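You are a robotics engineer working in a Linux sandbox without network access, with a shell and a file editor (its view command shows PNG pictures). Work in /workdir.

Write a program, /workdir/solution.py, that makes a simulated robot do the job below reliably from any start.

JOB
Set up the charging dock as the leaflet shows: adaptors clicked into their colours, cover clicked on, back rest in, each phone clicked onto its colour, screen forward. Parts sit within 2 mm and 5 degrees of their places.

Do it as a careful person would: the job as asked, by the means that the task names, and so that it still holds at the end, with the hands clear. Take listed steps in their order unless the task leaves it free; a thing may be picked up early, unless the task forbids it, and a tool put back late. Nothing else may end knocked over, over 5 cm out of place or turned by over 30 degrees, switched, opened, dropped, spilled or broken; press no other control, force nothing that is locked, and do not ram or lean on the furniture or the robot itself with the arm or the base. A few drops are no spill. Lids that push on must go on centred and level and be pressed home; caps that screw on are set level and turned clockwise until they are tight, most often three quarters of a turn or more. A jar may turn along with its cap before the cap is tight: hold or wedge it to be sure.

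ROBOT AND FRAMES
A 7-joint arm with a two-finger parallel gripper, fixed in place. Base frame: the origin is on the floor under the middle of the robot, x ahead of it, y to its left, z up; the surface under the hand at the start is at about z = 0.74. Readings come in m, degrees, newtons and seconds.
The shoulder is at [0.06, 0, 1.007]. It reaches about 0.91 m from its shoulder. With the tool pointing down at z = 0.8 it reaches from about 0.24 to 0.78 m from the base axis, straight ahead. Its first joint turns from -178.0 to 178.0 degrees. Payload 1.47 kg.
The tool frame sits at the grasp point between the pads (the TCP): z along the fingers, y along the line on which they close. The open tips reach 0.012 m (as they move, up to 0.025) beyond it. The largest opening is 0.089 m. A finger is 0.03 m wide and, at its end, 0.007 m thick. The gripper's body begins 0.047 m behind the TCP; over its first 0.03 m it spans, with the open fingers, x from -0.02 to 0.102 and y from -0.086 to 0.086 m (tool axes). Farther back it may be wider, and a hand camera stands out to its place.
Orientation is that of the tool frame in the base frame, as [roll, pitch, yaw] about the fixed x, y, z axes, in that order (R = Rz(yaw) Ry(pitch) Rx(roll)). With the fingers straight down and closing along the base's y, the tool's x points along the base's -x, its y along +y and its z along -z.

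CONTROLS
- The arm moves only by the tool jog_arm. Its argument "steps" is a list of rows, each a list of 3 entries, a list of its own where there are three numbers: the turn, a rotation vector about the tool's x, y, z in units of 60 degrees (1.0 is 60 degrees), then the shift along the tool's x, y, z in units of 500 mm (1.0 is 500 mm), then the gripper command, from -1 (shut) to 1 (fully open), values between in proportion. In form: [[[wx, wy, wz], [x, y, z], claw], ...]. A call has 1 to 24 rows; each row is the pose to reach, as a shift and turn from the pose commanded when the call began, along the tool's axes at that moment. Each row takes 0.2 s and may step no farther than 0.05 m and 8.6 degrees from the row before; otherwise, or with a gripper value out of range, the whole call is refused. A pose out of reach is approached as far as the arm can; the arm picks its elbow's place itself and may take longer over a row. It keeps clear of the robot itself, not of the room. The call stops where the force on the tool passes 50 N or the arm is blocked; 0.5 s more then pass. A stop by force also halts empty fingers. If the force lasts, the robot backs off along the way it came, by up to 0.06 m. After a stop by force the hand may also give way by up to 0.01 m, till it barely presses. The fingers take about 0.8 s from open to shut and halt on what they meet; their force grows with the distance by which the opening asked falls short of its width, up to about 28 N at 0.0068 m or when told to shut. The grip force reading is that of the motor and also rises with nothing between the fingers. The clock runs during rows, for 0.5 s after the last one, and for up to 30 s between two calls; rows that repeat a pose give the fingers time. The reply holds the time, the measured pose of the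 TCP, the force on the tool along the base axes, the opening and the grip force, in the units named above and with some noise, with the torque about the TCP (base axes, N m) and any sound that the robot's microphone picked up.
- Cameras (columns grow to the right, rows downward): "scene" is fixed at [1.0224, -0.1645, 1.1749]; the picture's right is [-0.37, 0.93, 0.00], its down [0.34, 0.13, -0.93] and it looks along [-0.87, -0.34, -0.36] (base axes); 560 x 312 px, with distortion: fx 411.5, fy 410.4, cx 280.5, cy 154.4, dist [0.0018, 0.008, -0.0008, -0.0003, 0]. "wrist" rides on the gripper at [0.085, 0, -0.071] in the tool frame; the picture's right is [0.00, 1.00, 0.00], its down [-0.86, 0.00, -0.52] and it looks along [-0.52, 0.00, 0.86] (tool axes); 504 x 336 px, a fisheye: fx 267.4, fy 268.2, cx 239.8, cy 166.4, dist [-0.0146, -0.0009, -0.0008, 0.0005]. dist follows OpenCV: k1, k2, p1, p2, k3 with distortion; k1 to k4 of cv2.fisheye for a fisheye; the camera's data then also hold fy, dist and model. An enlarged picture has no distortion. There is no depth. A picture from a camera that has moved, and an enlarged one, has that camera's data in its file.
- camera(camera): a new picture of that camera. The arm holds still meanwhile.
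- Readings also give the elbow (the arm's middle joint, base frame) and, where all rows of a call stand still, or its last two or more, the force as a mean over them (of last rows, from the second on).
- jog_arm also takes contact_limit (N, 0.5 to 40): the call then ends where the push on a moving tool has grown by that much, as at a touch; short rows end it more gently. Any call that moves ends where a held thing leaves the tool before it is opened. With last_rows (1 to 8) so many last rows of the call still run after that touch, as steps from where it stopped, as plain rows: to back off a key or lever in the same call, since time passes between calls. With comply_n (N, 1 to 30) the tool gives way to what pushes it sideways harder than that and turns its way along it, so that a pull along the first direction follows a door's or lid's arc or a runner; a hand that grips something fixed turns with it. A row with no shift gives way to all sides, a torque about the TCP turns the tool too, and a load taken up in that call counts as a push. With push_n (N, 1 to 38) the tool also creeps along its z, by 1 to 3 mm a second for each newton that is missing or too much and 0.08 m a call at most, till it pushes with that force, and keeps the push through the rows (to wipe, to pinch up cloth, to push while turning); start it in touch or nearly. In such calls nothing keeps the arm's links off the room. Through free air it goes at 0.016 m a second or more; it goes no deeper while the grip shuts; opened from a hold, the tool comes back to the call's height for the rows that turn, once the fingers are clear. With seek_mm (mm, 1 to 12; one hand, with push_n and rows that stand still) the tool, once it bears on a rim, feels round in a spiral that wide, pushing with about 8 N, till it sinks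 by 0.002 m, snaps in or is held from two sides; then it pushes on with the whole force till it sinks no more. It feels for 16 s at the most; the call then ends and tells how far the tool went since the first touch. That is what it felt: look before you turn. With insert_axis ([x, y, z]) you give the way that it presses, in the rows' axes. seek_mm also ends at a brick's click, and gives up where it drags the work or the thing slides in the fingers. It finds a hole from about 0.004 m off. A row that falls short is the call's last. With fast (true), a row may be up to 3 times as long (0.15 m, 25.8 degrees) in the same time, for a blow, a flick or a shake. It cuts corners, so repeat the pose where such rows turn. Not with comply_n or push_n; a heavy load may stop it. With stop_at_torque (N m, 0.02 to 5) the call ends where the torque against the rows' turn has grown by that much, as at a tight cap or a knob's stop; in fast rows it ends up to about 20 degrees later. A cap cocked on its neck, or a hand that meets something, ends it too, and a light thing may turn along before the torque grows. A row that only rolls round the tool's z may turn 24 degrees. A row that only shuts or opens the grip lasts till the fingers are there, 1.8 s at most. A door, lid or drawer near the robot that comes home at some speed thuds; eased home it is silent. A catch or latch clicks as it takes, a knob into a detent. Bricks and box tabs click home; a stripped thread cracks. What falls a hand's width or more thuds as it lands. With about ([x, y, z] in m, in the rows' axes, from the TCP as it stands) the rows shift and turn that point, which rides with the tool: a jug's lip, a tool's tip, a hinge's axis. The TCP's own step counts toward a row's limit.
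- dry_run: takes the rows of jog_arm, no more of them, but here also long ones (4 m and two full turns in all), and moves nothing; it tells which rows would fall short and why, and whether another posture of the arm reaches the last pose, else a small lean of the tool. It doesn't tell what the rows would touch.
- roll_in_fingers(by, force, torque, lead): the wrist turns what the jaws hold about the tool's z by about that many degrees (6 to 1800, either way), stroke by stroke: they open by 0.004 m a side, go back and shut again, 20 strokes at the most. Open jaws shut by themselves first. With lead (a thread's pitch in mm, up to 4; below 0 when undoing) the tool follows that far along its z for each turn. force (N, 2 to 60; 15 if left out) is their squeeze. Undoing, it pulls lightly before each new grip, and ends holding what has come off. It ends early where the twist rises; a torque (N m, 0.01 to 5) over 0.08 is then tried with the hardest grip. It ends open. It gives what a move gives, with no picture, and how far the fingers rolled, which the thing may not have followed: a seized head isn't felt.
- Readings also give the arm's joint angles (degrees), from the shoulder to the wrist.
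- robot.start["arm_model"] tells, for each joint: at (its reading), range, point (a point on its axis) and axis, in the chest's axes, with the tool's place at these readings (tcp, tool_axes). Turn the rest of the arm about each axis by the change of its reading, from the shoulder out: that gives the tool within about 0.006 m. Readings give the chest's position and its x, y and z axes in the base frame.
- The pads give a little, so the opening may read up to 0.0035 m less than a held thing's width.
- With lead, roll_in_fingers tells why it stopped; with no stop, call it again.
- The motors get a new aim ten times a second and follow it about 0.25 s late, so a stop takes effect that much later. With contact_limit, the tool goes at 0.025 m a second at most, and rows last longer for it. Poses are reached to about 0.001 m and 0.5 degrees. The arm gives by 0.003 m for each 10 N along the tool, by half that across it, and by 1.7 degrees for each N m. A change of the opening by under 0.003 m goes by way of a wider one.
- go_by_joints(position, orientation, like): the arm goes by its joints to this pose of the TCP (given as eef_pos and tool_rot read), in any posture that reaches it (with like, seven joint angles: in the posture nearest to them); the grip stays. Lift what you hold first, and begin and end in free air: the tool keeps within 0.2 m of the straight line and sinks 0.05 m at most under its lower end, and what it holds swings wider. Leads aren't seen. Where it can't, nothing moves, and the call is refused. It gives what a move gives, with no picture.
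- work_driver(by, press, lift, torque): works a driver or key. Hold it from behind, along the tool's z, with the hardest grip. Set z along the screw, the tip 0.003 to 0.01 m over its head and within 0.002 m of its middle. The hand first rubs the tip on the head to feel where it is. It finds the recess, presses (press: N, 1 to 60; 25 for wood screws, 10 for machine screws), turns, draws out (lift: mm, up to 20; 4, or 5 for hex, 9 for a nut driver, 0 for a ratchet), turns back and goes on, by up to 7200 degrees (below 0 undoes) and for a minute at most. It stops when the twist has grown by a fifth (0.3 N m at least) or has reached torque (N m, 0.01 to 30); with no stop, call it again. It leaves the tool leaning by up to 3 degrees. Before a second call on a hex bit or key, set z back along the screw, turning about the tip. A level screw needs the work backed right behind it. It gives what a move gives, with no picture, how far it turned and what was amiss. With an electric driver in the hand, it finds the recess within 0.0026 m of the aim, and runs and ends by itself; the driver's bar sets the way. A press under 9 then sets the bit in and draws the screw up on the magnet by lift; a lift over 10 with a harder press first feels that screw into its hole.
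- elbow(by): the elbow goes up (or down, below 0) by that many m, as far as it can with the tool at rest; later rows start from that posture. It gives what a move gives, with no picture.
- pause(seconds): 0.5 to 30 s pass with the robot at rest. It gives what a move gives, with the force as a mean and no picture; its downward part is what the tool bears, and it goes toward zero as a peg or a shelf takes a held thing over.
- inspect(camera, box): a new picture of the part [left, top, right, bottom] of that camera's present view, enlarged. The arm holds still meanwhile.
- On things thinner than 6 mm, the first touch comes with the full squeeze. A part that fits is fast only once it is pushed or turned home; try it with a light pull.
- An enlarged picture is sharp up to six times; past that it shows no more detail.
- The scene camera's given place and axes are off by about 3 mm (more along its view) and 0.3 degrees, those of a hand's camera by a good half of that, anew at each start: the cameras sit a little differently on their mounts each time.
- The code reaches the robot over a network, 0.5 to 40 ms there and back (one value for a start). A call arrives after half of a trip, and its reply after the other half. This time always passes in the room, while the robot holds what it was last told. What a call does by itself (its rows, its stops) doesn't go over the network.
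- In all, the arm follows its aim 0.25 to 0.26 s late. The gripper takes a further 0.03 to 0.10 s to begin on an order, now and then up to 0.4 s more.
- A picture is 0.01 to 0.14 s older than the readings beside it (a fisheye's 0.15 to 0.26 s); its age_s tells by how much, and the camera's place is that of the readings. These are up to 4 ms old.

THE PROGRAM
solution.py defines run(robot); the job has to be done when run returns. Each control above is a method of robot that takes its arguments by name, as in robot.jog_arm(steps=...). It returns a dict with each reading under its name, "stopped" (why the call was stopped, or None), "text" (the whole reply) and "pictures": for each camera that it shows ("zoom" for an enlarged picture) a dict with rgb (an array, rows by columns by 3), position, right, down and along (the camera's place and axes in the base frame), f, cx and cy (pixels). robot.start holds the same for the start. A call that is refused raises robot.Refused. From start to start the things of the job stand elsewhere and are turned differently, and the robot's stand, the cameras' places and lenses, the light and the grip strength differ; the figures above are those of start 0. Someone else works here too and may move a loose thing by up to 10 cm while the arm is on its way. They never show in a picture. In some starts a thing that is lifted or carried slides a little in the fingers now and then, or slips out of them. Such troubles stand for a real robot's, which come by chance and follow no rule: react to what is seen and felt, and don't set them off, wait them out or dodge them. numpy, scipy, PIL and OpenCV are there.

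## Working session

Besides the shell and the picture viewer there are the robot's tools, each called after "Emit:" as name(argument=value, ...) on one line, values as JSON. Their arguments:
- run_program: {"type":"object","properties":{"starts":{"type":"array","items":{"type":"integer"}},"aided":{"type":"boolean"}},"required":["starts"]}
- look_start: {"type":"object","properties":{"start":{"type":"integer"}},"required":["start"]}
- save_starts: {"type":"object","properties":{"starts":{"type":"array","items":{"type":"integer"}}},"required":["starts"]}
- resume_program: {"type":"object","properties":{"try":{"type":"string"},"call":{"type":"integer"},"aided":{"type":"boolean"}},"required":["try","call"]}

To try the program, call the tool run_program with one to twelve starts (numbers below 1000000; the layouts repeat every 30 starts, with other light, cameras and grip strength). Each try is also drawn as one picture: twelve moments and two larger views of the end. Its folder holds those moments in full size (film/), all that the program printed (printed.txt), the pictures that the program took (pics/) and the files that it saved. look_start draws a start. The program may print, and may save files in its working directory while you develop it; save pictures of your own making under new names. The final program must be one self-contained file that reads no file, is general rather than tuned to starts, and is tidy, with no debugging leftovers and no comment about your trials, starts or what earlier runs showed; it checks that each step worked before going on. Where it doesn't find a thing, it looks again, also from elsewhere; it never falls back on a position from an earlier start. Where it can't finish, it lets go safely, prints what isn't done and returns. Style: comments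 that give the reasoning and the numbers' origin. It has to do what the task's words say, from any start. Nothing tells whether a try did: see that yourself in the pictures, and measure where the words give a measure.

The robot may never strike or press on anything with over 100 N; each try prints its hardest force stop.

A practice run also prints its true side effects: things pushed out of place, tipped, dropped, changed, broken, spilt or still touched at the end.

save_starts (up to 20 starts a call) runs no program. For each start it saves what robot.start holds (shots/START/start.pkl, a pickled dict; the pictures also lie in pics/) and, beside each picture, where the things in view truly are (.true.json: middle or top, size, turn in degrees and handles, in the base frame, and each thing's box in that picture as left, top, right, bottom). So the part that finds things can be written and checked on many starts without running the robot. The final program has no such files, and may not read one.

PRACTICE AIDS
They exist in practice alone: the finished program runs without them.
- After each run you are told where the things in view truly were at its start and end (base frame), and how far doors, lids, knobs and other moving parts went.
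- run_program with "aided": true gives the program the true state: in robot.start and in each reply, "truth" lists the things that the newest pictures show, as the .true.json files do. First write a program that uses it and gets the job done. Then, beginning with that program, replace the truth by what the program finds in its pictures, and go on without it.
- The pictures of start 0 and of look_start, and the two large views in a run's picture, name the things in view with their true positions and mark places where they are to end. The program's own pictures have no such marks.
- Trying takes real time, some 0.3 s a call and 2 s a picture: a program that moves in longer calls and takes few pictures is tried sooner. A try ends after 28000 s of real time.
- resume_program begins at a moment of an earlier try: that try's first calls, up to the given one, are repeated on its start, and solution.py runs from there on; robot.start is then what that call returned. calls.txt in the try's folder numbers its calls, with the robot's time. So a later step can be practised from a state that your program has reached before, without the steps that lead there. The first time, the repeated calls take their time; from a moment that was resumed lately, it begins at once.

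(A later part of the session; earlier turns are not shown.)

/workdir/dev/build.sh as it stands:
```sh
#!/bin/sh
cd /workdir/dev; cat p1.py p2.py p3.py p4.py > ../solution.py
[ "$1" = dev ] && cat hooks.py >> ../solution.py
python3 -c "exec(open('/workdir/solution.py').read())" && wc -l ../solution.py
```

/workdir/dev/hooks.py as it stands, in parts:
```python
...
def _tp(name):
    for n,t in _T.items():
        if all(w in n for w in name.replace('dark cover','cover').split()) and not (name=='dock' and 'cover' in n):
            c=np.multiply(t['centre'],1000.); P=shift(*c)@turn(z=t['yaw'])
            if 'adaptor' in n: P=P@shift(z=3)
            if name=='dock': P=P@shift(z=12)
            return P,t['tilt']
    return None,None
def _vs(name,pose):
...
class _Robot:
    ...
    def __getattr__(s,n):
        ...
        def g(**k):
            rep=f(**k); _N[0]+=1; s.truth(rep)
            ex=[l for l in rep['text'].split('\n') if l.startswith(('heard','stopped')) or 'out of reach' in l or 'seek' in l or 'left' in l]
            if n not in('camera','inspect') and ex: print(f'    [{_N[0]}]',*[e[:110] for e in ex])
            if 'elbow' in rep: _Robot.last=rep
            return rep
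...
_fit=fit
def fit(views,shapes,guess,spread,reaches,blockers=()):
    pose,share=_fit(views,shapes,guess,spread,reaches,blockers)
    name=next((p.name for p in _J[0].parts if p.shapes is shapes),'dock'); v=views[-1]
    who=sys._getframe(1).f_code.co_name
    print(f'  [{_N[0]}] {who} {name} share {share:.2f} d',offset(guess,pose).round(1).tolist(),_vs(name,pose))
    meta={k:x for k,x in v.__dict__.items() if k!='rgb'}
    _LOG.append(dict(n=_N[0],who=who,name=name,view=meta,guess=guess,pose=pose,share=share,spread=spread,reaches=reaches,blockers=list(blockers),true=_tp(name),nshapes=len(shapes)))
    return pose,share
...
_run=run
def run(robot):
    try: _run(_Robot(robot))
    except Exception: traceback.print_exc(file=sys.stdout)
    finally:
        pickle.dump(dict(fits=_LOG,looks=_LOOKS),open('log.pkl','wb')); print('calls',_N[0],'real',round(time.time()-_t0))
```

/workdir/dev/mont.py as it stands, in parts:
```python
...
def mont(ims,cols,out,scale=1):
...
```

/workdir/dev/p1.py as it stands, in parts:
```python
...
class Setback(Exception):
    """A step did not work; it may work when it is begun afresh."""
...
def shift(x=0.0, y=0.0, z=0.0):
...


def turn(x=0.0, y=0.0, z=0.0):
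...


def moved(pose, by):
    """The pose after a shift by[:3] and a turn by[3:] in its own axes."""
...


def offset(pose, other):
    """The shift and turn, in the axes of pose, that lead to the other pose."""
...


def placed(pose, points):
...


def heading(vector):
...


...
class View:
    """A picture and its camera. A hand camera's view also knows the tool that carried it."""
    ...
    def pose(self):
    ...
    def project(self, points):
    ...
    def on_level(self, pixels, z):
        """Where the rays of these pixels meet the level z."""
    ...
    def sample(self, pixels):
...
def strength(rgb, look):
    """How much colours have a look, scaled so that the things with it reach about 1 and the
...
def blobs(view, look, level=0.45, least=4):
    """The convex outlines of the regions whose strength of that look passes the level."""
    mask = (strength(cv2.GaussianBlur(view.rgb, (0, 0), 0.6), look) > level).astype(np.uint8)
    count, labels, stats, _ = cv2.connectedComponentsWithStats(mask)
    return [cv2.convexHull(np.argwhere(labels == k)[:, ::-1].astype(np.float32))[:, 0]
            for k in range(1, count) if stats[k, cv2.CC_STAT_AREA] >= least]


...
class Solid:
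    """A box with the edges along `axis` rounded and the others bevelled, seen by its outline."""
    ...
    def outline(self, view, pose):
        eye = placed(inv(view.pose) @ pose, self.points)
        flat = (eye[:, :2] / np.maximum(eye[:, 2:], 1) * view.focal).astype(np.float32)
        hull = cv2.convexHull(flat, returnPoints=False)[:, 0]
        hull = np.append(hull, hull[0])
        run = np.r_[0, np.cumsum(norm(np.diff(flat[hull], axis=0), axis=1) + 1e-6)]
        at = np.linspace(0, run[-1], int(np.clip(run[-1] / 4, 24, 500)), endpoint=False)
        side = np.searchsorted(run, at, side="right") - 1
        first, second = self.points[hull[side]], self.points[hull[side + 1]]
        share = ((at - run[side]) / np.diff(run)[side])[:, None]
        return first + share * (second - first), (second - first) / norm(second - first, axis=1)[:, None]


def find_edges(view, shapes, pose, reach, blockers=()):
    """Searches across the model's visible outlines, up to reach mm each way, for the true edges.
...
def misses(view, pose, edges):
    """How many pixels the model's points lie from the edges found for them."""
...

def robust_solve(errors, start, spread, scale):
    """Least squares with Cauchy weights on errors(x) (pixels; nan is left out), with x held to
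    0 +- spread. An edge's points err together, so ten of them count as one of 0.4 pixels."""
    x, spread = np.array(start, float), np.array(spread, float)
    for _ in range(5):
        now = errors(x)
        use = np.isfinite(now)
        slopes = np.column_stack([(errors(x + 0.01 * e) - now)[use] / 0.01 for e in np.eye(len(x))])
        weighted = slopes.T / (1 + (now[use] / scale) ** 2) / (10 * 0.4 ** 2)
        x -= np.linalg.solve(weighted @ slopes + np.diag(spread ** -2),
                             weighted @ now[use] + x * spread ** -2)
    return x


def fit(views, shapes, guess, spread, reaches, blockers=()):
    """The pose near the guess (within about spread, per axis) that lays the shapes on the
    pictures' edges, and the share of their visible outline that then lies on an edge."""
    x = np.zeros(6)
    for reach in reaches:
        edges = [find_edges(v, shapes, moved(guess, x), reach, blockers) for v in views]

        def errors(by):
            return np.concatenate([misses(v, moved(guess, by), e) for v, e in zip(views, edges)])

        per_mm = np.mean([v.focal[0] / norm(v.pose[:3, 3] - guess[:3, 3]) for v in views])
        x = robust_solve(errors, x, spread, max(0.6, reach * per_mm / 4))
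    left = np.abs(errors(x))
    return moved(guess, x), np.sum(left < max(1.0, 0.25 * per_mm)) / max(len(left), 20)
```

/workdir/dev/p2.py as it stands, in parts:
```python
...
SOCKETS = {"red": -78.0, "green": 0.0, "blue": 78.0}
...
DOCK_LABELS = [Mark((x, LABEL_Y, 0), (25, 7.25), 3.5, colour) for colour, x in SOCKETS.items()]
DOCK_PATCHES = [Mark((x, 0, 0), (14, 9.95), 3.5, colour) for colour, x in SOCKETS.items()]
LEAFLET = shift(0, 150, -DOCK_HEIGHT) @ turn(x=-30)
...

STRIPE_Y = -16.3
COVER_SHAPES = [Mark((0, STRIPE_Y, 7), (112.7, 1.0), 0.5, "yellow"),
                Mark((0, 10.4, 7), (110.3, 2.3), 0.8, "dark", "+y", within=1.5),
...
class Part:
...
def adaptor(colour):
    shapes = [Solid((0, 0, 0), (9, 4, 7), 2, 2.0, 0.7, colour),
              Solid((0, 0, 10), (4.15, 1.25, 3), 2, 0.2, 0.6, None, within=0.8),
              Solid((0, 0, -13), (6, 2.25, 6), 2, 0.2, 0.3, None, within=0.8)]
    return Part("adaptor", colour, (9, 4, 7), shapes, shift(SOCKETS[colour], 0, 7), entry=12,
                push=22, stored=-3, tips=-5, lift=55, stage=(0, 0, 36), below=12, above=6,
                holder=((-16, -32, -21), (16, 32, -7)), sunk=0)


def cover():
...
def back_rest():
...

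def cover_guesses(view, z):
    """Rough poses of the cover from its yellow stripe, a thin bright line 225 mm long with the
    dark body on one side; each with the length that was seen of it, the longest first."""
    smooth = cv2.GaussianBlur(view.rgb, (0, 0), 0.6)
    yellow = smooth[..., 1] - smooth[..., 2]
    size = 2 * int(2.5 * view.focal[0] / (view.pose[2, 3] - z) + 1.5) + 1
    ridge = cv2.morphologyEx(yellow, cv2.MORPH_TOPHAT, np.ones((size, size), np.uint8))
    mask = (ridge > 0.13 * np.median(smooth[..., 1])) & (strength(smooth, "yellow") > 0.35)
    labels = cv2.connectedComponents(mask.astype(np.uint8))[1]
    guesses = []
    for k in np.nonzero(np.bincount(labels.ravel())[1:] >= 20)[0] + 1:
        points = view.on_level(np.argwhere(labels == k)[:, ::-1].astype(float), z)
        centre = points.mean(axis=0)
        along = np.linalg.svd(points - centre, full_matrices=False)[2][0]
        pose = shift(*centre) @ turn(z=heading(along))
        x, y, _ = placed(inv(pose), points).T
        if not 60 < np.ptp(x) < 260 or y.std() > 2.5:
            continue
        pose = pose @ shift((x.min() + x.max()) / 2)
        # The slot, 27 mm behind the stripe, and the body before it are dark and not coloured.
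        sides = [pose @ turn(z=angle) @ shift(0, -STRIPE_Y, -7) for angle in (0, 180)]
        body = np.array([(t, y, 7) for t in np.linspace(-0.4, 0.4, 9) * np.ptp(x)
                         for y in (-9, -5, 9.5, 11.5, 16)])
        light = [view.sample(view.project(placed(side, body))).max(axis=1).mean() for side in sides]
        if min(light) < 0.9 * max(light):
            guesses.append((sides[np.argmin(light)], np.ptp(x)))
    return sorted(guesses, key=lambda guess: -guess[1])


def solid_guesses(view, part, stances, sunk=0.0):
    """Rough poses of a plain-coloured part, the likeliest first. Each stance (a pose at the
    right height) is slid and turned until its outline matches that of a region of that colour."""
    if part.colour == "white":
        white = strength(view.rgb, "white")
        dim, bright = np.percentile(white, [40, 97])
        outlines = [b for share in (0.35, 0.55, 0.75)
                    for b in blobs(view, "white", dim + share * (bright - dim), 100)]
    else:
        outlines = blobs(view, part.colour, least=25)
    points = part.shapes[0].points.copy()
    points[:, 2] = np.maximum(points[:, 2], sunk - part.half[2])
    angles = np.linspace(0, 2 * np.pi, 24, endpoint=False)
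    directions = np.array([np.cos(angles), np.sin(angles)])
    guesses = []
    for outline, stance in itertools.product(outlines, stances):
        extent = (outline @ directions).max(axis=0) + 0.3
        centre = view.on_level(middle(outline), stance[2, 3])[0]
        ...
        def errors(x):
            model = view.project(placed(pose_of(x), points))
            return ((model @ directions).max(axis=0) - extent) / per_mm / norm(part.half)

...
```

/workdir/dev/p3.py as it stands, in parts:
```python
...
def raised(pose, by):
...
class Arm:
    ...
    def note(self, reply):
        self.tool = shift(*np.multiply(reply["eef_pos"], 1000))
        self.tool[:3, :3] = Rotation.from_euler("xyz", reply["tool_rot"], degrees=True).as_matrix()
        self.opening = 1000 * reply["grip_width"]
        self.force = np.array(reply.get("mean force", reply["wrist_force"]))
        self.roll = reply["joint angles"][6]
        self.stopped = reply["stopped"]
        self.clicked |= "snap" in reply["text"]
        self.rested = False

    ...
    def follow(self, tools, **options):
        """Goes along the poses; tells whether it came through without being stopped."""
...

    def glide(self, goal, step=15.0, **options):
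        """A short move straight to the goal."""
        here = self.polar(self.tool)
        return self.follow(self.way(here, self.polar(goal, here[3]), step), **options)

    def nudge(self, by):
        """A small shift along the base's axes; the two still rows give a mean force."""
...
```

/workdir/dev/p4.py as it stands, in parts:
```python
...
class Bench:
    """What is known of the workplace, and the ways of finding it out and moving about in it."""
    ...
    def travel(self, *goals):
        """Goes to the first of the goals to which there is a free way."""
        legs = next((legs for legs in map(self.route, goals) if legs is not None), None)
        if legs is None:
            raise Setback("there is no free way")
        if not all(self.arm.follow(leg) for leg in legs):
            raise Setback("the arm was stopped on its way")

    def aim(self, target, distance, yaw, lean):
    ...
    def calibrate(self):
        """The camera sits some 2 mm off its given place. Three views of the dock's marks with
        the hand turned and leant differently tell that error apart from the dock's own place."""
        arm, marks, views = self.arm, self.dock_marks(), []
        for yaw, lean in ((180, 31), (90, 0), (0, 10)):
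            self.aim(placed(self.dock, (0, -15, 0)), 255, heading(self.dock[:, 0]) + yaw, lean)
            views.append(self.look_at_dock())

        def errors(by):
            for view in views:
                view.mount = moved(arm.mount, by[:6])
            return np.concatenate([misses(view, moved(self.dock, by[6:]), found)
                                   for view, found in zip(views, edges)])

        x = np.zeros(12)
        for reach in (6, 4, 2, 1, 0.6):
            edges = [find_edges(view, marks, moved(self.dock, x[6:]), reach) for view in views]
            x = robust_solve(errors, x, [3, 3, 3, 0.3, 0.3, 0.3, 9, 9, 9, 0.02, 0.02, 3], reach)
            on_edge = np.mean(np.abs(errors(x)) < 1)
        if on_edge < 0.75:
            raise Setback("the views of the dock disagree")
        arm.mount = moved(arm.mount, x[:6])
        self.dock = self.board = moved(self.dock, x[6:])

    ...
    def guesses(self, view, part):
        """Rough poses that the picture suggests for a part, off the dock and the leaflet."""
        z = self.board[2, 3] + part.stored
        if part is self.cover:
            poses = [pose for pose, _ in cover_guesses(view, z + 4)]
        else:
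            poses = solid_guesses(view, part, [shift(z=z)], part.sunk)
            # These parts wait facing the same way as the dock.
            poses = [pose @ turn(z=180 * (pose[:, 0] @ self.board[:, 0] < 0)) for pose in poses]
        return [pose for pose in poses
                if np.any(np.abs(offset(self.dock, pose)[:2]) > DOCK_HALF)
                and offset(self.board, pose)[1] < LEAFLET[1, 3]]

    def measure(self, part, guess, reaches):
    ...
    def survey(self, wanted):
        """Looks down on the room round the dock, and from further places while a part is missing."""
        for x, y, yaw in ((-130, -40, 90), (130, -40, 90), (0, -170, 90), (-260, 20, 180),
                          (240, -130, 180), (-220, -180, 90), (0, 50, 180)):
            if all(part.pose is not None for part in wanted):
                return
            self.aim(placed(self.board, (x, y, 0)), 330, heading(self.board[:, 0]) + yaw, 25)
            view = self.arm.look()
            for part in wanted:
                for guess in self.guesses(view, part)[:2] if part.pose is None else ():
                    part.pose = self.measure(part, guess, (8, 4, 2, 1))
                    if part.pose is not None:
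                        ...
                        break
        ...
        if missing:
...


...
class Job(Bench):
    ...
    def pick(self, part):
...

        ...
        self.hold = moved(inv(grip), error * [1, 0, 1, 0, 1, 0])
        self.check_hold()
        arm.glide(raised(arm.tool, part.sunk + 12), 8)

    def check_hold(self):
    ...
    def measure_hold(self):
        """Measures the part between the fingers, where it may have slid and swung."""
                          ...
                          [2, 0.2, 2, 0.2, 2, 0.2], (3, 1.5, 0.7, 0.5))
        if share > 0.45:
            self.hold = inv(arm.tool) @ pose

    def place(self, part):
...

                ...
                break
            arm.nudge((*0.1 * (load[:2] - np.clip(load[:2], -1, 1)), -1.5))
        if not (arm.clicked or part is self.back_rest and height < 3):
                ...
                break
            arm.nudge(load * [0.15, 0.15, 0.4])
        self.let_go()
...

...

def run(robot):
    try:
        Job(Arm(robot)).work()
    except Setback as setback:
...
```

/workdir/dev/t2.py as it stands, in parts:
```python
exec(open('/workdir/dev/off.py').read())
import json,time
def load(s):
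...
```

```bash
cd /workdir; cat > dev/off.py <<'E'
import sys,pickle,glob,json,time; sys.path.insert(0,'/workdir/dev')
exec(''.join(open(f'/workdir/dev/p{i}.py').read() for i in (1,2,3,4)))
from mont import mont
np.set_printoptions(precision=2,suppress=True,linewidth=170,legacy='1.25')
def toolof(p,rot):
    T=shift(*np.multiply(p,1000)); T[:3,:3]=Rotation.from_euler('xyz',rot,degrees=True).as_matrix(); return T
def overlay(v,shapes,pose,reach=0.5,blockers=(),k=1,tag=''):
    im=cv2.resize(v.rgb[...,::-1].astype(np.uint8),None,fx=k,fy=k,interpolation=cv2.INTER_CUBIC)
    e=find_edges(v,shapes,pose,reach,blockers)
    if len(e[0]):
      for u,m in zip(v.project(placed(pose,e[0])),misses(v,pose,e)):
        u=(u+.5)*k-.5; cv2.circle(im,(int(u[0]*16),int(u[1]*16)),14,(255,255,0) if abs(m)<1.2 else (255,0,255),-1,cv2.LINE_AA,4)
    cv2.putText(im,tag,(5,18),0,0.6,(0,255,255),2)
    return im
def rdir(r): return glob.glob(f'/workdir/runs/{int(r):03d}_*')[0]
def log(r): return pickle.load(open(rdir(r)+'/log.pkl','rb'))
def view(r,e):
    f=[x for x in glob.glob(rdir(r)+f'/pics/{e["n"]:03d}_*.png')][0]
    v=View.__new__(View); v.__dict__.update(e['view']); v.rgb=cv2.imread(f)[...,::-1].astype(np.float32); return v
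PARTS={p.name:p for p in [*map(adaptor,SOCKETS),cover(),back_rest(),*map(phone,SOCKETS)]}
def shapes_of(e): return PARTS[e['name']].shapes if e['name']!='dock' else (DOCK_LABELS+DOCK_PATCHES[6-e['nshapes']:])
def tpose(T,name):
    for n,t in T.items():
        if all(w in n for w in name.split()) and not (name=='dock' and ('cover' in n or 'leaf' in n)):
            P=shift(*np.multiply(t['centre'],1000.))@turn(z=t['yaw'])
            return P@shift(z=3 if 'adaptor' in n else 12 if name=='dock' else 0)
E
cat > dev/fits.py <<'E'
exec(open('/workdir/dev/off.py').read())
# usage: fits.py cols scale run:n run:n ...
ims=[]
for a in sys.argv[3:]:
    r,n=a.split(':'); L=log(r); es=[e for e in L['fits'] if e['n']==int(n)]
    if es:
        e=es[0]; v=view(r,e); im=overlay(v,shapes_of(e),e['pose'],.6,e['blockers'],tag=f"{a} {e['name']} {e['share']:.2f}")
    else:
        im=cv2.imread(glob.glob(rdir(r)+f'/pics/{int(n):03d}_*.png')[0]); cv2.putText(im,a,(5,18),0,0.6,(0,255,255),2)
    ims.append(im)
mont(ims,int(sys.argv[1]),'/workdir/dev/a.png',float(sys.argv[2]))
E
sed -i "s/and not (name=='dock' and 'cover' in n)/and not (name=='dock' and ('cover' in n or 'leaf' in n))/" dev/hooks.py
ls runs/013_start14/pics | grep png | tr '\n' ' '; python3 dev/fits.py 3 1 13:16 13:24 13:28 13:31 13:34 13:37
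```

```text
000_scene.png 000_wrist.png 003_wrist.png 004_zoom.png 008_zoom.png 012_zoom.png 016_zoom.png 020_wrist.png 021_zoom.png 022_zoom.png 023_zoom.png 024_zoom.png 025_zoom.png 028_wrist.png 029_zoom.png 033_wrist.png 037_wrist.png 041_wrist.png 044_wrist.png 045_zoom.png 049_wrist.png Traceback (most recent call last):
  File "/workdir/dev/fits.py", line 9, in <module>
    im=cv2.imread(glob.glob(rdir(r)+f'/pics/{int(n):03d}_*.png')[0]); cv2.putText(im,a,(5,18),0,0.6,(0,255,255),2)
                  ~~~~~~~~~~~~~~~~~~~~~~~~~~~~~~~~~~~~~~~~~~~~~~^^^
IndexError: list index out of range
```

View /workdir/dev/a.png

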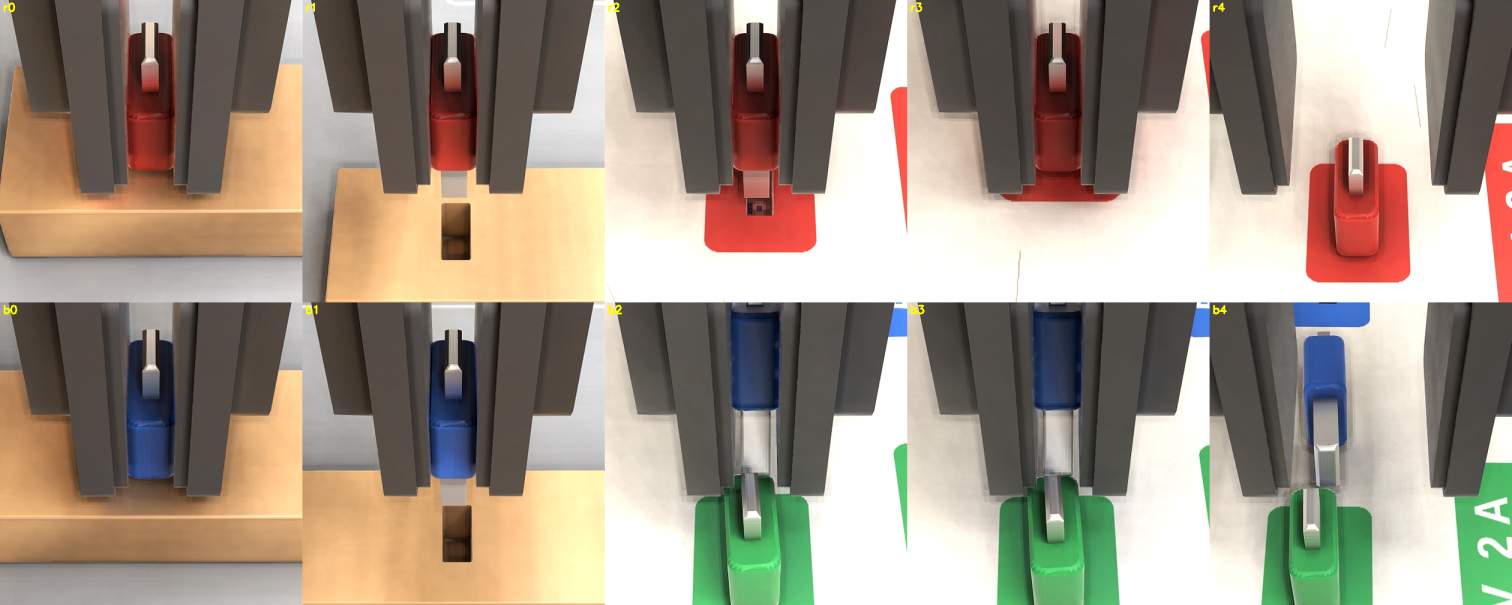

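```bash
cd /workdir; python3 - <<'E'
s=open('dev/off.py').read()
s=s.replace('''    f=[x for x in glob.glob(rdir(r)+f'/pics/{e["n"]:03d}_*.png')][0]
''','''    f=picfile(r,e['n'])
''').replace('def view(r,e):','''def picfile(r,n):
    fs=sorted((x for x in glob.glob(rdir(r)+'/pics/*.png') if '/000_' not in x),key=lambda x:int(x.split('/')[-1].split('_')[0]))
    ns=[l['n'] for l in log(r)['looks']]; return fs[len(fs)-len(ns):][ns.index(int(n))]
def view(r,e):''').replace("def log(r):","import functools\n@functools.cache\ndef log(r):")
open('dev/off.py','w').write(s)
s=open('dev/fits.py').read()
s=s.replace("glob.glob(rdir(r)+f'/pics/{int(n):03d}_*.png')[0]","picfile(r,n)")
open('dev/fits.py','w').write(s)
E
head -20 runs/013_start14/calls.txt | cut -c1-120; python3 dev/fits.py 3 1 13:16 13:24 13:28 13:31 13:34 13:37
```

```text
1 3.0 s jog_arm
2 4.1 s pause
3 4.1 s camera
4 4.2 s inspect
5 5.9 s jog_arm
6 7.0 s pause
7 7.0 s inspect
8 11.0 s jog_arm
9 12.1 s pause
10 12.1 s inspect
11 15.4 s jog_arm
12 16.6 s pause
13 16.6 s inspect
14 20.5 s jog_arm
15 21.6 s pause
16 21.6 s camera
17 21.6 s inspect
18 21.8 s inspect
19 22.0 s inspect
20 22.1 s inspect
```

View /workdir/dev/a.png

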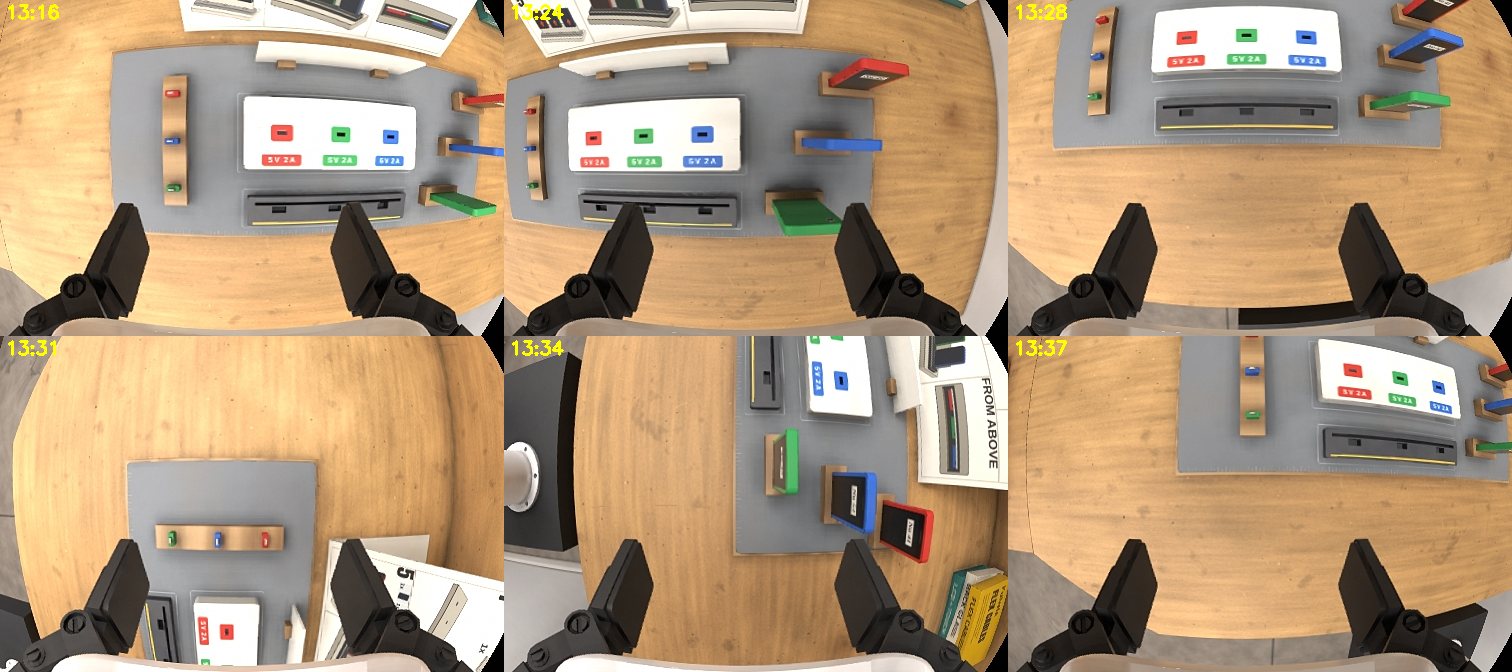

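```bash
cd /workdir; python3 - <<'E'
s=open('dev/p1.py').read()
s=s.replace('''    mask = (strength(cv2.GaussianBlur(view.rgb, (0, 0), 0.6), look) > level).astype(np.uint8)
''','''    mask = (strength(cv2.GaussianBlur(view.rgb, (0, 0), 0.6), look) > level).astype(np.uint8)
    mask = cv2.morphologyEx(mask, cv2.MORPH_CLOSE, np.ones((3, 3), np.uint8))
''')
s=s.replace('''    left = np.abs(errors(x))
    return moved(guess, x), np.sum(left < max(1.0, 0.25 * per_mm)) / max(len(left), 20)
''','''    hits = np.abs(errors(x)) < max(1.0, 0.25 * per_mm)
    # A long part's sides also match when it lies further along, so its cross edges count apart.
    out = np.vstack([found[2] for found in edges])
    sides = np.abs(out @ np.linalg.eigh(out.T @ out)[1][:, 1]) > 0.7
    share = min(hits[sides].sum() / max(sides.sum(), 20), hits[~sides].sum() / max((~sides).sum(), 3))
    return moved(guess, x), share
''')
s=s.replace("int(np.clip(run[-1] / 4, 24, 500))","int(np.clip(run[-1] / 2, 24, 600))")
open('dev/p1.py','w').write(s)
s=open('dev/p2.py').read()
a=s.index('def cover_guesses'); b=s.index('def solid_guesses')
s=s[:a]+'''def cover_guesses(view, z):
    """Rough poses of the cover from its yellow stripe, a thin bright line with the dark body
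    on one side; the one with the most of the stripe in sight first."""
    smooth = cv2.GaussianBlur(view.rgb, (0, 0), 0.6)
    yellow = smooth[..., 1] - smooth[..., 2]
    size = 2 * int(2.5 * view.focal[0] / (view.pose[2, 3] - z) + 1.5) + 1
    ridge = cv2.morphologyEx(yellow, cv2.MORPH_TOPHAT, np.ones((size, size), np.uint8))
    mask = (ridge > 0.13 * np.median(smooth[..., 1])) & (strength(smooth, "yellow") > 0.35)
    if not mask.any():
        return []
    labels = cv2.connectedComponents(mask.astype(np.uint8))[1][mask]
    points = view.on_level(np.argwhere(mask)[:, ::-1].astype(float), z)
    guesses = []
    for k in np.nonzero(np.bincount(labels) >= 20)[0]:
        # A finger may cut the stripe in two, so all that lies on a piece's line is joined to it.
        on_line = labels == k
        for _ in range(2):
            centre = points[on_line].mean(axis=0)
            along = np.linalg.svd(points[on_line] - centre, full_matrices=False)[2][0]
            line = shift(*centre) @ turn(z=heading(along))
            x, y, _ = placed(inv(line), points).T
            on_line = (labels == k) | (np.abs(y) < 2.5) & (np.abs(x) < 2 * STRIPE_HALF)
        x, y = x[on_line], y[on_line]
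        if not 60 < np.ptp(x) < 260 or y.std() > 2.5 or any(
                norm(offset(pose, line)[1:3] - [STRIPE_Y, 7]) < 3 for _, pose in guesses):
            continue
        behind = np.array([(t, y - STRIPE_Y, 0) for t in np.quantile(x, np.linspace(0.1, 0.9, 9))
                           for y in (-9, -5, 9.5, 11.5, 16)])
        light = [view.sample(view.project(placed(line, behind * [1, side, 1]))).max(axis=1).mean()
                 for side in (1, -1)]
        if min(light) > 0.9 * max(light):
            continue
        # Of a stripe that is not seen whole, either end may be a true one.
        middles = [x.min() + STRIPE_HALF, x.max() - STRIPE_HALF]
        for at in [np.mean(middles)] if np.ptp(middles) < 16 else middles:
            guesses.append((np.ptp(x), line @ shift(at) @ turn(z=180 * np.argmin(light))
                            @ shift(0, -STRIPE_Y, -7)))
    return [pose for _, pose in sorted(guesses, key=lambda guess: -guess[0])]


'''+s[b:]
s=s.replace("STRIPE_Y = -16.3","STRIPE_Y, STRIPE_HALF = -16.3, 112.7").replace("(112.7, 1.0)","(STRIPE_HALF, 1.0)")
s=s.replace("outlines = blobs(view, part.colour, least=25)","outlines = blobs(view, part.colour, 0.33, 15)")
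open('dev/p2.py','w').write(s)
s=open('dev/p4.py').read()
s=s.replace("poses = [pose for pose, _ in cover_guesses(view, z + 4)]","poses = cover_guesses(view, z + 7)")
open('dev/p4.py','w').write(s)
E
cat > dev/t3.py <<'E'
exec(open('/workdir/dev/off.py').read())
class A: pass
for r in sys.argv[1:]:
  L=log(r); T=L['looks'][-1]['truth']
  for e in L['looks']:
    if not e['view']['fisheye'] or e['board'] is None: continue
    v=view(r,e); b=Bench(None); b.dock=b.board=e['board']; out=[]; t0=time.time()
    for p in b.parts:
        g=b.guesses(v,p); P=tpose(e['truth'],p.name)
        out.append(p.name[:1]+p.kind[:1]+':'+','.join(str(offset(P,x)[[0,1,5]].round().astype(int).tolist()).replace(' ','') for x in g[:3]))
    print(r,e['n'],*out,round(time.time()-t0,1))
E
python3 dev/t3.py 13
```

```text
13 3 ra:[-1,-4,4] ga: ba:[-2,-3,5] dc:[-2,-3,0] wb:[-4,-5,1],[529,-517,-7] bp: gp:[-5,-3,-2] rp: 0.4
13 16 ra:[-1,0,3] ga:[-1,0,1] ba:[-1,0,-1] dc:[1,-1,0],[328,-13,-15],[177,28,-15] wb:[-1,0,0],[0,1,0],[465,-485,0] bp:[0,1,2] gp:[1,0,-1] rp: 0.3
13 24 ra:[1,0,1] ga: ba: dc: wb:[0,-1,0],[-2,1,0] bp:[-1,0,0] gp:[-1,0,1] rp:[-1,1,1] 0.2
13 28 ra:[0,-1,-4] ga:[-1,0,1] ba:[-1,0,-7] dc:[0,0,0] wb:[548,-568,-86] bp:[0,2,3] gp:[0,1,0] rp: 0.2
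13 31 ra:[-1,-1,0] ga: ba:[0,0,0] dc:[-116,-1,0],[2,-1,0] wb: bp: gp: rp: 0.2
13 34 ra: ga: ba: dc:[-4,-1,96],[-3,0,0],[125,-1,0] wb: bp:[0,1,0] gp:[-1,1,0] rp:[-1,0,0] 0.4
13 37 ra: ga:[-1,0,0] ba:[-1,0,0] dc:[0,0,0] wb:[313,-566,-83] bp: gp: rp: 0.3
13 41 ra:[0,-1,4] ga: ba: dc:[-60,-1,0],[2,-1,0] wb:[-1,0,0],[-1,-1,0],[-1,0,0] bp: gp: rp: 0.6
```

```bash
cd /workdir; python3 - <<'E'
s=open('dev/p2.py').read()
s=s.replace("- extent) / per_mm / norm(part.half)","- extent) / (per_mm * norm(part.half) + 6)")
open('dev/p2.py','w').write(s)
s=open('dev/p3.py').read()
s=s.replace('''        self.roll = reply["joint angles"][6]
''','''        self.roll = reply["joint angles"][6]
        self.elbow = np.multiply(reply["elbow"], 1000)
''')
s=s.replace('''    def glide(self''','''    def lift_elbow(self):
        """Turns of the hand swing the elbow sideways; upright, the joints stay off their stops."""
        wrist = placed(self.tool, (0, 0, -247)) - self.shoulder
        if abs((self.elbow - self.shoulder) @ turn(z=heading(wrist))[:3, 1]) > 90:
            self.note(self.robot.elbow(by=0.25))

    def glide(self''')
open('dev/p3.py','w').write(s)
s=open('dev/p4.py').read()
s=s.replace('''        if not all(self.arm.follow(leg) for leg in legs):
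            raise Setback("the arm was stopped on its way")
''','''        for leg in legs:
            if not self.arm.follow(leg):
                raise Setback("the arm was stopped on its way")
            self.arm.lift_elbow()
''')
s=s.replace('''                and offset(self.board, pose)[1] < LEAFLET[1, 3]]''','''                and offset(self.board, pose)[1] < LEAFLET[1, 3]
                and norm(offset(self.board, pose)[:2]) < 520]''')
s=s.replace('''((-130, -40, 90), (130, -40, 90), (0, -170, 90), (-260, 20, 180),
                          (240, -130, 180), (-220, -180, 90), (0, 50, 180))''','''((-130, -55, 90), (150, -55, 90), (0, -200, 90), (-260, 20, 180),
                          (240, -130, 180), (-220, -180, 90), (0, 50, 180))''')
s=s.replace("self.guesses(view, part)[:2]","self.guesses(view, part)[:3]")
open('dev/p4.py','w').write(s)
s=open('dev/hooks.py').read()
s=s.replace("if n not in('camera','inspect') and ex:","if n=='elbow': print(f'    [{_N[0]}] elbow',_Robot.last['joint angles'],'->',rep['joint angles'],rep['t']-_Robot.last['t'],(np.subtract(rep['eef_pos'],_Robot.last['eef_pos'])*1000).round(1))\n            if n not in('camera','inspect') and ex:")
open('dev/hooks.py','w').write(s)
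E
python3 dev/t3.py 13 | cut -c1-70; dev/build.sh dev
```

```text
13 3 ra:[-1,-4,3],[462,18,50] ga: ba:[-2,-3,5] dc:[-2,-3,0] wb:[-4,-5,
13 16 ra:[-1,0,3] ga:[-1,0,1] ba:[-1,0,-1] dc:[1,-1,0],[328,-13,-15],[
13 24 ra:[1,0,0] ga:[0,0,2] ba:[1,0,-2] dc: wb:[0,-1,0],[-2,1,0] bp:[-
13 28 ra:[0,-1,-3] ga:[0,0,3] ba:[-1,0,-6] dc:[0,0,0] wb: bp:[0,2,3] g
13 31 ra:[-1,-1,0] ga:[0,-1,-2] ba:[0,0,1] dc:[-116,-1,0],[2,-1,0] wb:
13 34 ra: ga: ba: dc:[-4,-1,96],[-3,0,0],[125,-1,0] wb: bp:[0,1,0] gp:
13 37 ra: ga:[-1,0,0] ba:[-1,0,0] dc:[0,0,0] wb: bp: gp: rp: 0.2
13 41 ra:[0,-1,4] ga:[0,-1,6] ba:[-1,-1,2] dc:[-60,-1,0],[2,-1,0] wb:[
1028 ../solution.py
```

Emit:
run_program(starts=[14], aided=true)

```text
start 14: the program ran to its end; ended at 75 s after 77 calls; force stops 0; side effects: dock red tip is still touched; picture: runs/014_start14/film.png
truly, at the start (base frame, m): white back rest middle [0.696, 0.2, 0.784], turned -90.0 degrees; red adaptor middle [0.648, 0.415, 0.766], turned -90.0 degrees; green adaptor middle [0.528, 0.415, 0.766], turned -90.0 degrees; blue adaptor middle [0.588, 0.415, 0.766], turned -90.0 degrees; dark dock cover middle [0.496, 0.2, 0.755], turned -90.0 degrees; red cased phone middle [0.666, -0.069, 0.812], turned -90.0 degrees; green cased phone middle [0.51, 0.005, 0.812], turned -90.0 degrees; blue cased phone middle [0.588, -0.032, 0.812], turned -90.0 degrees; white charging dock middle [0.598, 0.2, 0.76], turned -90.0 degrees; grey work board middle [0.588, 0.2, 0.755], turned -90.0 degrees
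truly, at the end (base frame, m): white back rest middle [0.696, 0.2, 0.784], turned -90.0 degrees; red adaptor middle [0.599, 0.283, 0.787], turned -90.0 degrees; green adaptor middle [0.528, 0.415, 0.766], turned -90.0 degrees; blue adaptor middle [0.588, 0.415, 0.766], turned -90.0 degrees; dark dock cover middle [0.496, 0.2, 0.755], turned -90.0 degrees; red cased phone middle [0.666, -0.069, 0.812], turned -90.0 degrees; green cased phone middle [0.51, 0.005, 0.812], turned -90.0 degrees; blue cased phone middle [0.588, -0.032, 0.812], turned -90.0 degrees; white charging dock middle [0.598, 0.2, 0.76], turned -90.0 degrees; grey work board middle [0.588, 0.2, 0.755], turned -90.0 degrees; dock leaflet middle [0.839, 0.198, 0.873], turned -90.0 degrees
 measure blue adaptor share 0.99 d [0.9, -0.8, -0.1, 0.3, 0.1, 1.1] TRUE-ERR [-0.1, 0.0, 0.7, 0.3, 0.1, -0.5] tilt 0
  [21] measure dark cover share 0.99 d [-0.1, -0.1, 2.2, -0.2, -0.3, 0.1] TRUE-ERR [-0.5, -0.7, 1.1, -0.2, -0.3, -0.1] tilt 0
  [22] measure white back rest share 0.97 d [0.7, -0.1, -0.0, 0.2, -0.1, -0.2] TRUE-ERR [0.2, -0.3, 0.8, 0.2, -0.1, -0.2] tilt 0
  [23] measure blue phone share 0.00 d [-0.5, -1.2, -0.0, -0.1, -0.0, -1.5] TRUE-ERR [-3.3, -0.8, 0.8, -0.1, -0.0, 0.5] tilt 0
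  [24] measure green phone share 1.00 d [0.2, -0.1, -0.0, -0.1, 0.0, 0.6] TRUE-ERR [0.4, -1.0, 0.8, -0.1, 0.0, -0.1] tilt 0
  [28] measure blue phone share 0.83 d [0.8, 0.1, -0.1, 0.7, -0.2, 0.7] TRUE-ERR [-0.2, 0.6, 0.7, 0.7, -0.2, 0.4] tilt 0
  [29] measure red phone share 0.98 d [0.8, -1.2, 0.1, -0.1, -0.0, -0.9] TRUE-ERR [-0.4, -0.3, 0.9, -0.1, -0.0, 0.0] tilt 0
[29] PICK red adaptor [-214.9, 49.4, -3.0, 0.0, -0.0, -0.2]
  grip [2.0, -0.0, 23.0] flip 0 lean 10
  [33] measure red adaptor share 0.67 d [-0.4, -0.2, -0.9, 0.2, -1.3, 0.4] TRUE-ERR [-0.2, -0.4, -0.1, 0.2, -1.4, 0.0] tilt 0
[47] PLACE red adaptor w 8.3
  [51] measure_hold red adaptor share 0.53 d [4.9, 0.1, -11.0, -0.0, -8.1, -0.2] TRUE-ERR [5.2, -0.2, -10.7, -0.0, -7.9, -0.2] tilt 2
  [52] measure_dock dock share 0.82 d [-0.5, -0.5, 0.1, 0.0, -0.0, -0.0] TRUE-ERR [-0.4, -0.6, 0.9, 0.0, -0.0, -0.1] tilt 0
    [65] nudge [0, 0, 0] off [-0.6, 0.0, 14.7, 0.0, 0.1, 0.1] F [-0.1, 0.0, -0.0]
    [67] nudge [0.0, 0.0, -1.5] off [-0.6, 0.5, -0.7, 0.1, 0.2, 0.0] F [0.3, -0.5, 2.9]
    [68] nudge [0.0, 0.0, -1.5] off [-0.4, 0.7, -0.8, 0.2, 0.2, 0.1] F [0.4, -0.2, 4.5]
    [69] nudge [0.0, 0.0, -1.5] off [-0.3, 0.6, -0.9, 0.2, 0.3, 0.1] F [0.3, -0.6, 5.5]
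    [70] nudge [0.0, 0.0, -1.5] off [-0.4, 0.8, -0.9, 0.2, 0.3, 0.1] F [2.0, -1.7, 8.5]
    [71] nudge [-0.1, -0.1, -1.5] off [-0.5, 1.0, -1.0, 0.2, 0.4, 0.1] F [1.6, -3.0, 10.7]
    [72] nudge [-0.2, -0.1, -1.5] off [-0.4, 0.9, -1.0, 0.3, 0.4, 0.2] F [1.9, -2.1, 11.2]
    [73] nudge [-0.1, -0.1, -1.5] off [-0.2, 1.0, -1.1, 0.3, 0.5, 0.2] F [2.1, -3.8, 14.0]
    [74] nudge [-0.3, -0.1, -1.5] off [-0.4, 1.1, -1.1, 0.4, 0.5, 0.1] F [3.0, -4.5, 16.0]
    [75] nudge [-0.4, -0.2, -1.5] off [-0.3, 1.5, -1.1, 0.3, 0.6, 0.3] F [3.1, -5.5, 18.8]
    [76] nudge [-0.5, -0.2, -1.5] off [-0.4, 1.6, -1.1, 0.5, 0.6, 0.2] F [3.5, -5.8, 21.7]
    [77] nudge [-0.5, -0.3, -1.5] off [-0.3, 1.5, -1.1, 0.6, 0.5, -0.2] F [2.6, -5.2, 22.2]
Not done: it did not go home
calls 77 real 114
```

```bash
cd /workdir; head -20 runs/014_start14/printed.txt | cut -c1-220; python3 dev/fits.py 4 0.75 14:23 14:33 14:51 14:52
```

```text
    [1] posture [57.9, 24.7, -55.0, 91.0, 39.3, 83.5, -114.9] [0.1778, 0.1048, 1.2611] [549.0, 22.0, 1000.0, -89.0, 0.0, 20.0]
  [4] measure_dock dock share 0.92 d [0.1, 0.9, -0.2, 0.0, 0.0, 0.2] TRUE-ERR [-2.1, -2.1, -0.2, 0.0, 0.0, 0.1] tilt 0
    [5] posture [54.7, 24.1, -55.3, 108.2, 55.5, 69.4, -114.3] [0.178, 0.0946, 1.2606] [546.0, 18.0, 923.0, -72.0, 0.0, 31.0]
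    [9] elbow [65.4, 48.5, -68.4, 84.7, 45.7, 77.7, -6.4] -> [31.5, 28.4, -15.1, 87.3, 8.0, 65.2, 14.3] 1.5999999999999996 [-0.2  0.4  0.8]
    [9] out of reach, approached as far as the arm can: row 1
[14] calibrated [-0.11, 2.36, -2.24, -0.08, 0.23, 0.21] TRUE-ERR [0.1, -0.1, 0.8, -0.0, 0.0, -0.1] tilt 0
  [18] measure red adaptor share 1.00 d [1.0, -0.9, -0.0, 0.0, -0.0, -2.1] TRUE-ERR [0.3, -0.2, 0.8, 0.0, -0.0, -0.3] tilt 0
  [19] measure green adaptor share 0.89 d [0.9, -0.4, -0.1, -0.3, 0.0, 0.1] TRUE-ERR [-0.2, -0.0, 0.8, -0.3, 0.0, 0.0] tilt 0
  [20] measure blue adaptor share 0.99 d [0.9, -0.8, -0.1, 0.3, 0.1, 1.1] TRUE-ERR [-0.1, 0.0, 0.7, 0.3, 0.1, -0.5] tilt 0
  [21] measure dark cover share 0.99 d [-0.1, -0.1, 2.2, -0.2, -0.3, 0.1] TRUE-ERR [-0.5, -0.7, 1.1, -0.2, -0.3, -0.1] tilt 0
  [22] measure white back rest share 0.97 d [0.7, -0.1, -0.0, 0.2, -0.1, -0.2] TRUE-ERR [0.2, -0.3, 0.8, 0.2, -0.1, -0.2] tilt 0
  [23] measure blue phone share 0.00 d [-0.5, -1.2, -0.0, -0.1, -0.0, -1.5] TRUE-ERR [-3.3, -0.8, 0.8, -0.1, -0.0, 0.5] tilt 0
  [24] measure green phone share 1.00 d [0.2, -0.1, -0.0, -0.1, 0.0, 0.6] TRUE-ERR [0.4, -1.0, 0.8, -0.1, 0.0, -0.1] tilt 0
  [28] measure blue phone share 0.83 d [0.8, 0.1, -0.1, 0.7, -0.2, 0.7] TRUE-ERR [-0.2, 0.6, 0.7, 0.7, -0.2, 0.4] tilt 0
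  [29] measure red phone share 0.98 d [0.8, -1.2, 0.1, -0.1, -0.0, -0.9] TRUE-ERR [-0.4, -0.3, 0.9, -0.1, -0.0, 0.0] tilt 0
[29] PICK red adaptor [-214.9, 49.4, -3.0, 0.0, -0.0, -0.2]
  grip [2.0, -0.0, 23.0] flip 0 lean 10
  [33] measure red adaptor share 0.67 d [-0.4, -0.2, -0.9, 0.2, -1.3, 0.4] TRUE-ERR [-0.2, -0.4, -0.1, 0.2, -1.4, 0.0] tilt 0
[47] PLACE red adaptor w 8.3
  [51] measure_hold red adaptor share 0.53 d [4.9, 0.1, -11.0, -0.0, -8.1, -0.2] TRUE-ERR [5.2, -0.2, -10.7, -0.0, -7.9, -0.2] tilt 2
```

View /workdir/dev/a.png

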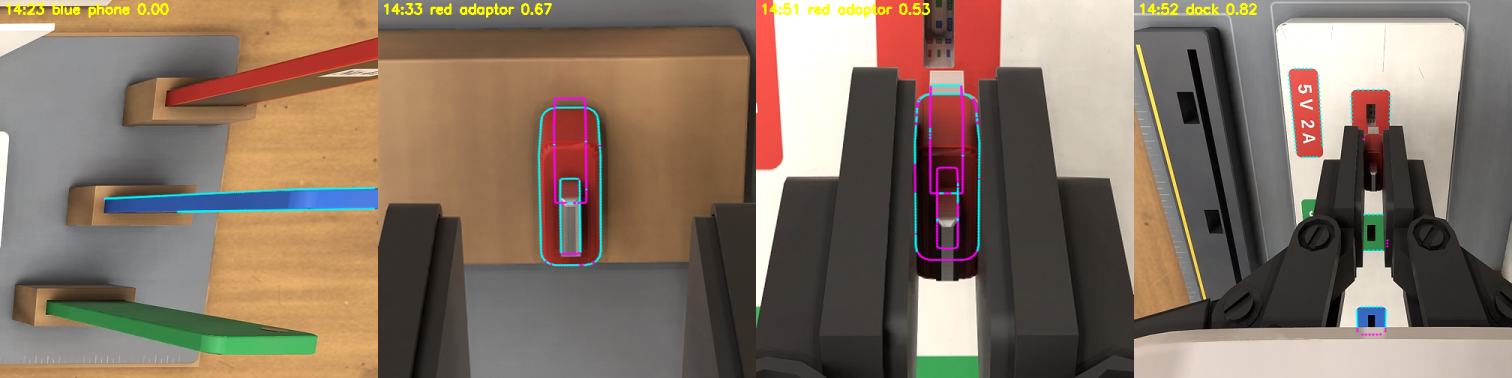

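```bash
cd /workdir; python3 - <<'E'
s=open('dev/p1.py').read()
s=s.replace('''def robust_solve(errors, start, spread, scale):
    """Least squares with Cauchy weights on errors(x) (pixels; nan is left out), with x held to
    0 +- spread. An edge's points err together, so ten of them count as one of 0.4 pixels."""''','''def robust_solve(errors, start, spread, scale, noise):
    """Least squares with Cauchy weights on errors(x) (pixels, each uncertain by noise; nan is
    left out), with x held to 0 +- spread."""''')
s=s.replace("/ (10 * 0.4 ** 2)","/ noise ** 2")
s=s.replace('''        x = robust_solve(errors, x, spread, max(0.6, reach * per_mm / 4))
''','''        # An edge's points err together, so the whole outline counts as four measurements.
        noise = np.hypot(0.3, 0.08 * per_mm) * np.sqrt(len(errors(x)) / 4 + 1)
        x = robust_solve(errors, x, spread, max(0.6, reach * per_mm / 4), noise)
''')
open('dev/p1.py','w').write(s)
s=open('dev/p2.py').read()
s=s.replace('''    shapes = [Solid((0, 0, 0), (9, 4, 7), 2, 2.0, 0.7, colour),
              Solid((0, 0, 10), (4.15, 1.25, 3), 2, 0.2, 0.6, None, within=0.8),
              Solid((0, 0, -13), (6, 2.25, 6), 2, 0.2, 0.3, None, within=0.8)]''','''    shapes = [Solid((0, 0, 0), (9, 4, 7), 2, 2.0, 0.7, colour)]''')
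open('dev/p2.py','w').write(s)
s=open('dev/p4.py').read()
s=s.replace("0.02, 0.02, 3], reach)","0.02, 0.02, 3], reach, 1.3)")
s=s.replace('''        if share > 0.45:
            self.hold = inv(arm.tool) @ pose''','''        if share > 1.45:
            self.hold = inv(arm.tool) @ pose''')
s=s.replace("arm.nudge((*0.1 * (load[:2] - np.clip(load[:2], -1, 1)), -1.5))","arm.nudge((*0.3 * (load[:2] - np.clip(load[:2], -1, 1)), -2.5))")
s=s.replace("arm.nudge(load * [0.15, 0.15, 0.4])","arm.nudge(load * [0.3, 0.3, 0.6])")
s=s.replace('''        self.check_hold()
        arm.glide(raised(arm.tool, part.sunk + 12), 8)''','''        self.check_hold()
        self.measure_hold()
        arm.glide(raised(arm.tool, part.sunk + 12), 8)''')
open('dev/p4.py','w').write(s)
s=open('dev/hooks.py').read()
s=s.replace("if n=='elbow': print(","if n=='elbow': ex=[]\n            if 0: print(")
s=s.replace("offset(guess,pose).round(1).tolist(),_vs(name,pose))","offset(guess,pose).round(1).tolist(),_vs(name,guess if who=='measure_hold' else pose))")
s=s.replace("def run(robot):\n    try: _run(_Robot(robot))","def run(robot):\n    out=sys.stdout; sys.stdout=open('log.txt','w')\n    try: _run(_Robot(robot))")
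s=s.replace("print('calls',_N[0],'real',round(time.time()-_t0))","print('calls',_N[0],'real',round(time.time()-_t0))\n        sys.stdout.close(); sys.stdout=out; print(*[l for l in open('log.txt') if l[0] not in ' ['][-8:],sep='')")
open('dev/hooks.py','w').write(s)
E
dev/build.sh dev
```

```text
1032 ../solution.py
```

Emit:
run_program(starts=[14,0], aided=true)

```text
start 14: the program ran to its end; ended at 335 s after 347 calls; force stops 0; side effects: none; picture: runs/015_start14/film.png
truly, at the start (base frame, m): white back rest middle [0.696, 0.2, 0.784], turned -90.0 degrees; red adaptor middle [0.648, 0.415, 0.766], turned -90.0 degrees; green adaptor middle [0.528, 0.415, 0.766], turned -90.0 degrees; blue adaptor middle [0.588, 0.415, 0.766], turned -90.0 degrees; dark dock cover middle [0.496, 0.2, 0.755], turned -90.0 degrees; red cased phone middle [0.666, -0.069, 0.812], turned -90.0 degrees; green cased phone middle [0.51, 0.005, 0.812], turned -90.0 degrees; blue cased phone middle [0.588, -0.032, 0.812], turned -90.0 degrees; white charging dock middle [0.598, 0.2, 0.76], turned -90.0 degrees; grey work board middle [0.588, 0.2, 0.755], turned -90.0 degrees
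truly, at the end (base frame, m): white back rest middle [0.606, 0.2, 0.81], turned -90.0 degrees; red adaptor middle [0.598, 0.278, 0.776], turned -90.0 degrees; dark dock cover middle [0.596, 0.2, 0.779], turned -90.0 degrees; red cased phone middle [0.598, 0.278, 0.847], turned -90.0 degrees; green cased phone middle [0.598, 0.2, 0.847], turned -90.0 degrees; blue cased phone middle [0.598, 0.122, 0.848], turned -90.0 degrees; dock leaflet middle [0.839, 0.198, 0.873], turned -90.0 degrees; white charging dock middle [0.598, 0.2, 0.76], turned -90.0 degrees; grey work board middle [0.588, 0.2, 0.755], turned -90.0 degrees
calls 347 real 538

start 0: the program ran to its end; ended at 362 s after 360 calls; force stops 0; side effects: none; picture: runs/015_start0/film.png
truly, at the start (base frame, m): white back rest middle [0.35, -0.646, 0.784], turned 180.0 degrees; red adaptor middle [0.565, -0.598, 0.766], turned -180.0 degrees; green adaptor middle [0.565, -0.478, 0.766], turned 180.0 degrees; blue adaptor middle [0.565, -0.538, 0.766], turned -180.0 degrees; dark dock cover middle [0.419, -0.426, 0.755], turned 173.0 degrees; red cased phone middle [0.081, -0.616, 0.812], turned -180.0 degrees; green cased phone middle [0.155, -0.46, 0.812], turned -180.0 degrees; blue cased phone middle [0.118, -0.538, 0.812], turned -180.0 degrees; white charging dock middle [0.35, -0.548, 0.76], turned 180.0 degrees; grey work board middle [0.35, -0.538, 0.755], turned 180.0 degrees
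truly, at the end (base frame, m): white back rest middle [0.35, -0.558, 0.81], turned 180.0 degrees; red adaptor middle [0.428, -0.548, 0.776], turned 180.0 degrees; dark dock cover middle [0.35, -0.546, 0.779], turned 180.0 degrees; red cased phone middle [0.428, -0.548, 0.847], turned 180.0 degrees; green cased phone middle [0.35, -0.548, 0.847], turned 180.0 degrees; blue cased phone middle [0.272, -0.548, 0.847], turned 180.0 degrees; white charging dock middle [0.35, -0.548, 0.76], turned 180.0 degrees; dock leaflet middle [0.289, -0.79, 0.873], turned -179.0 degrees; grey work board middle [0.35, -0.538, 0.755], turned -180.0 degrees
calls 360 real 541
```

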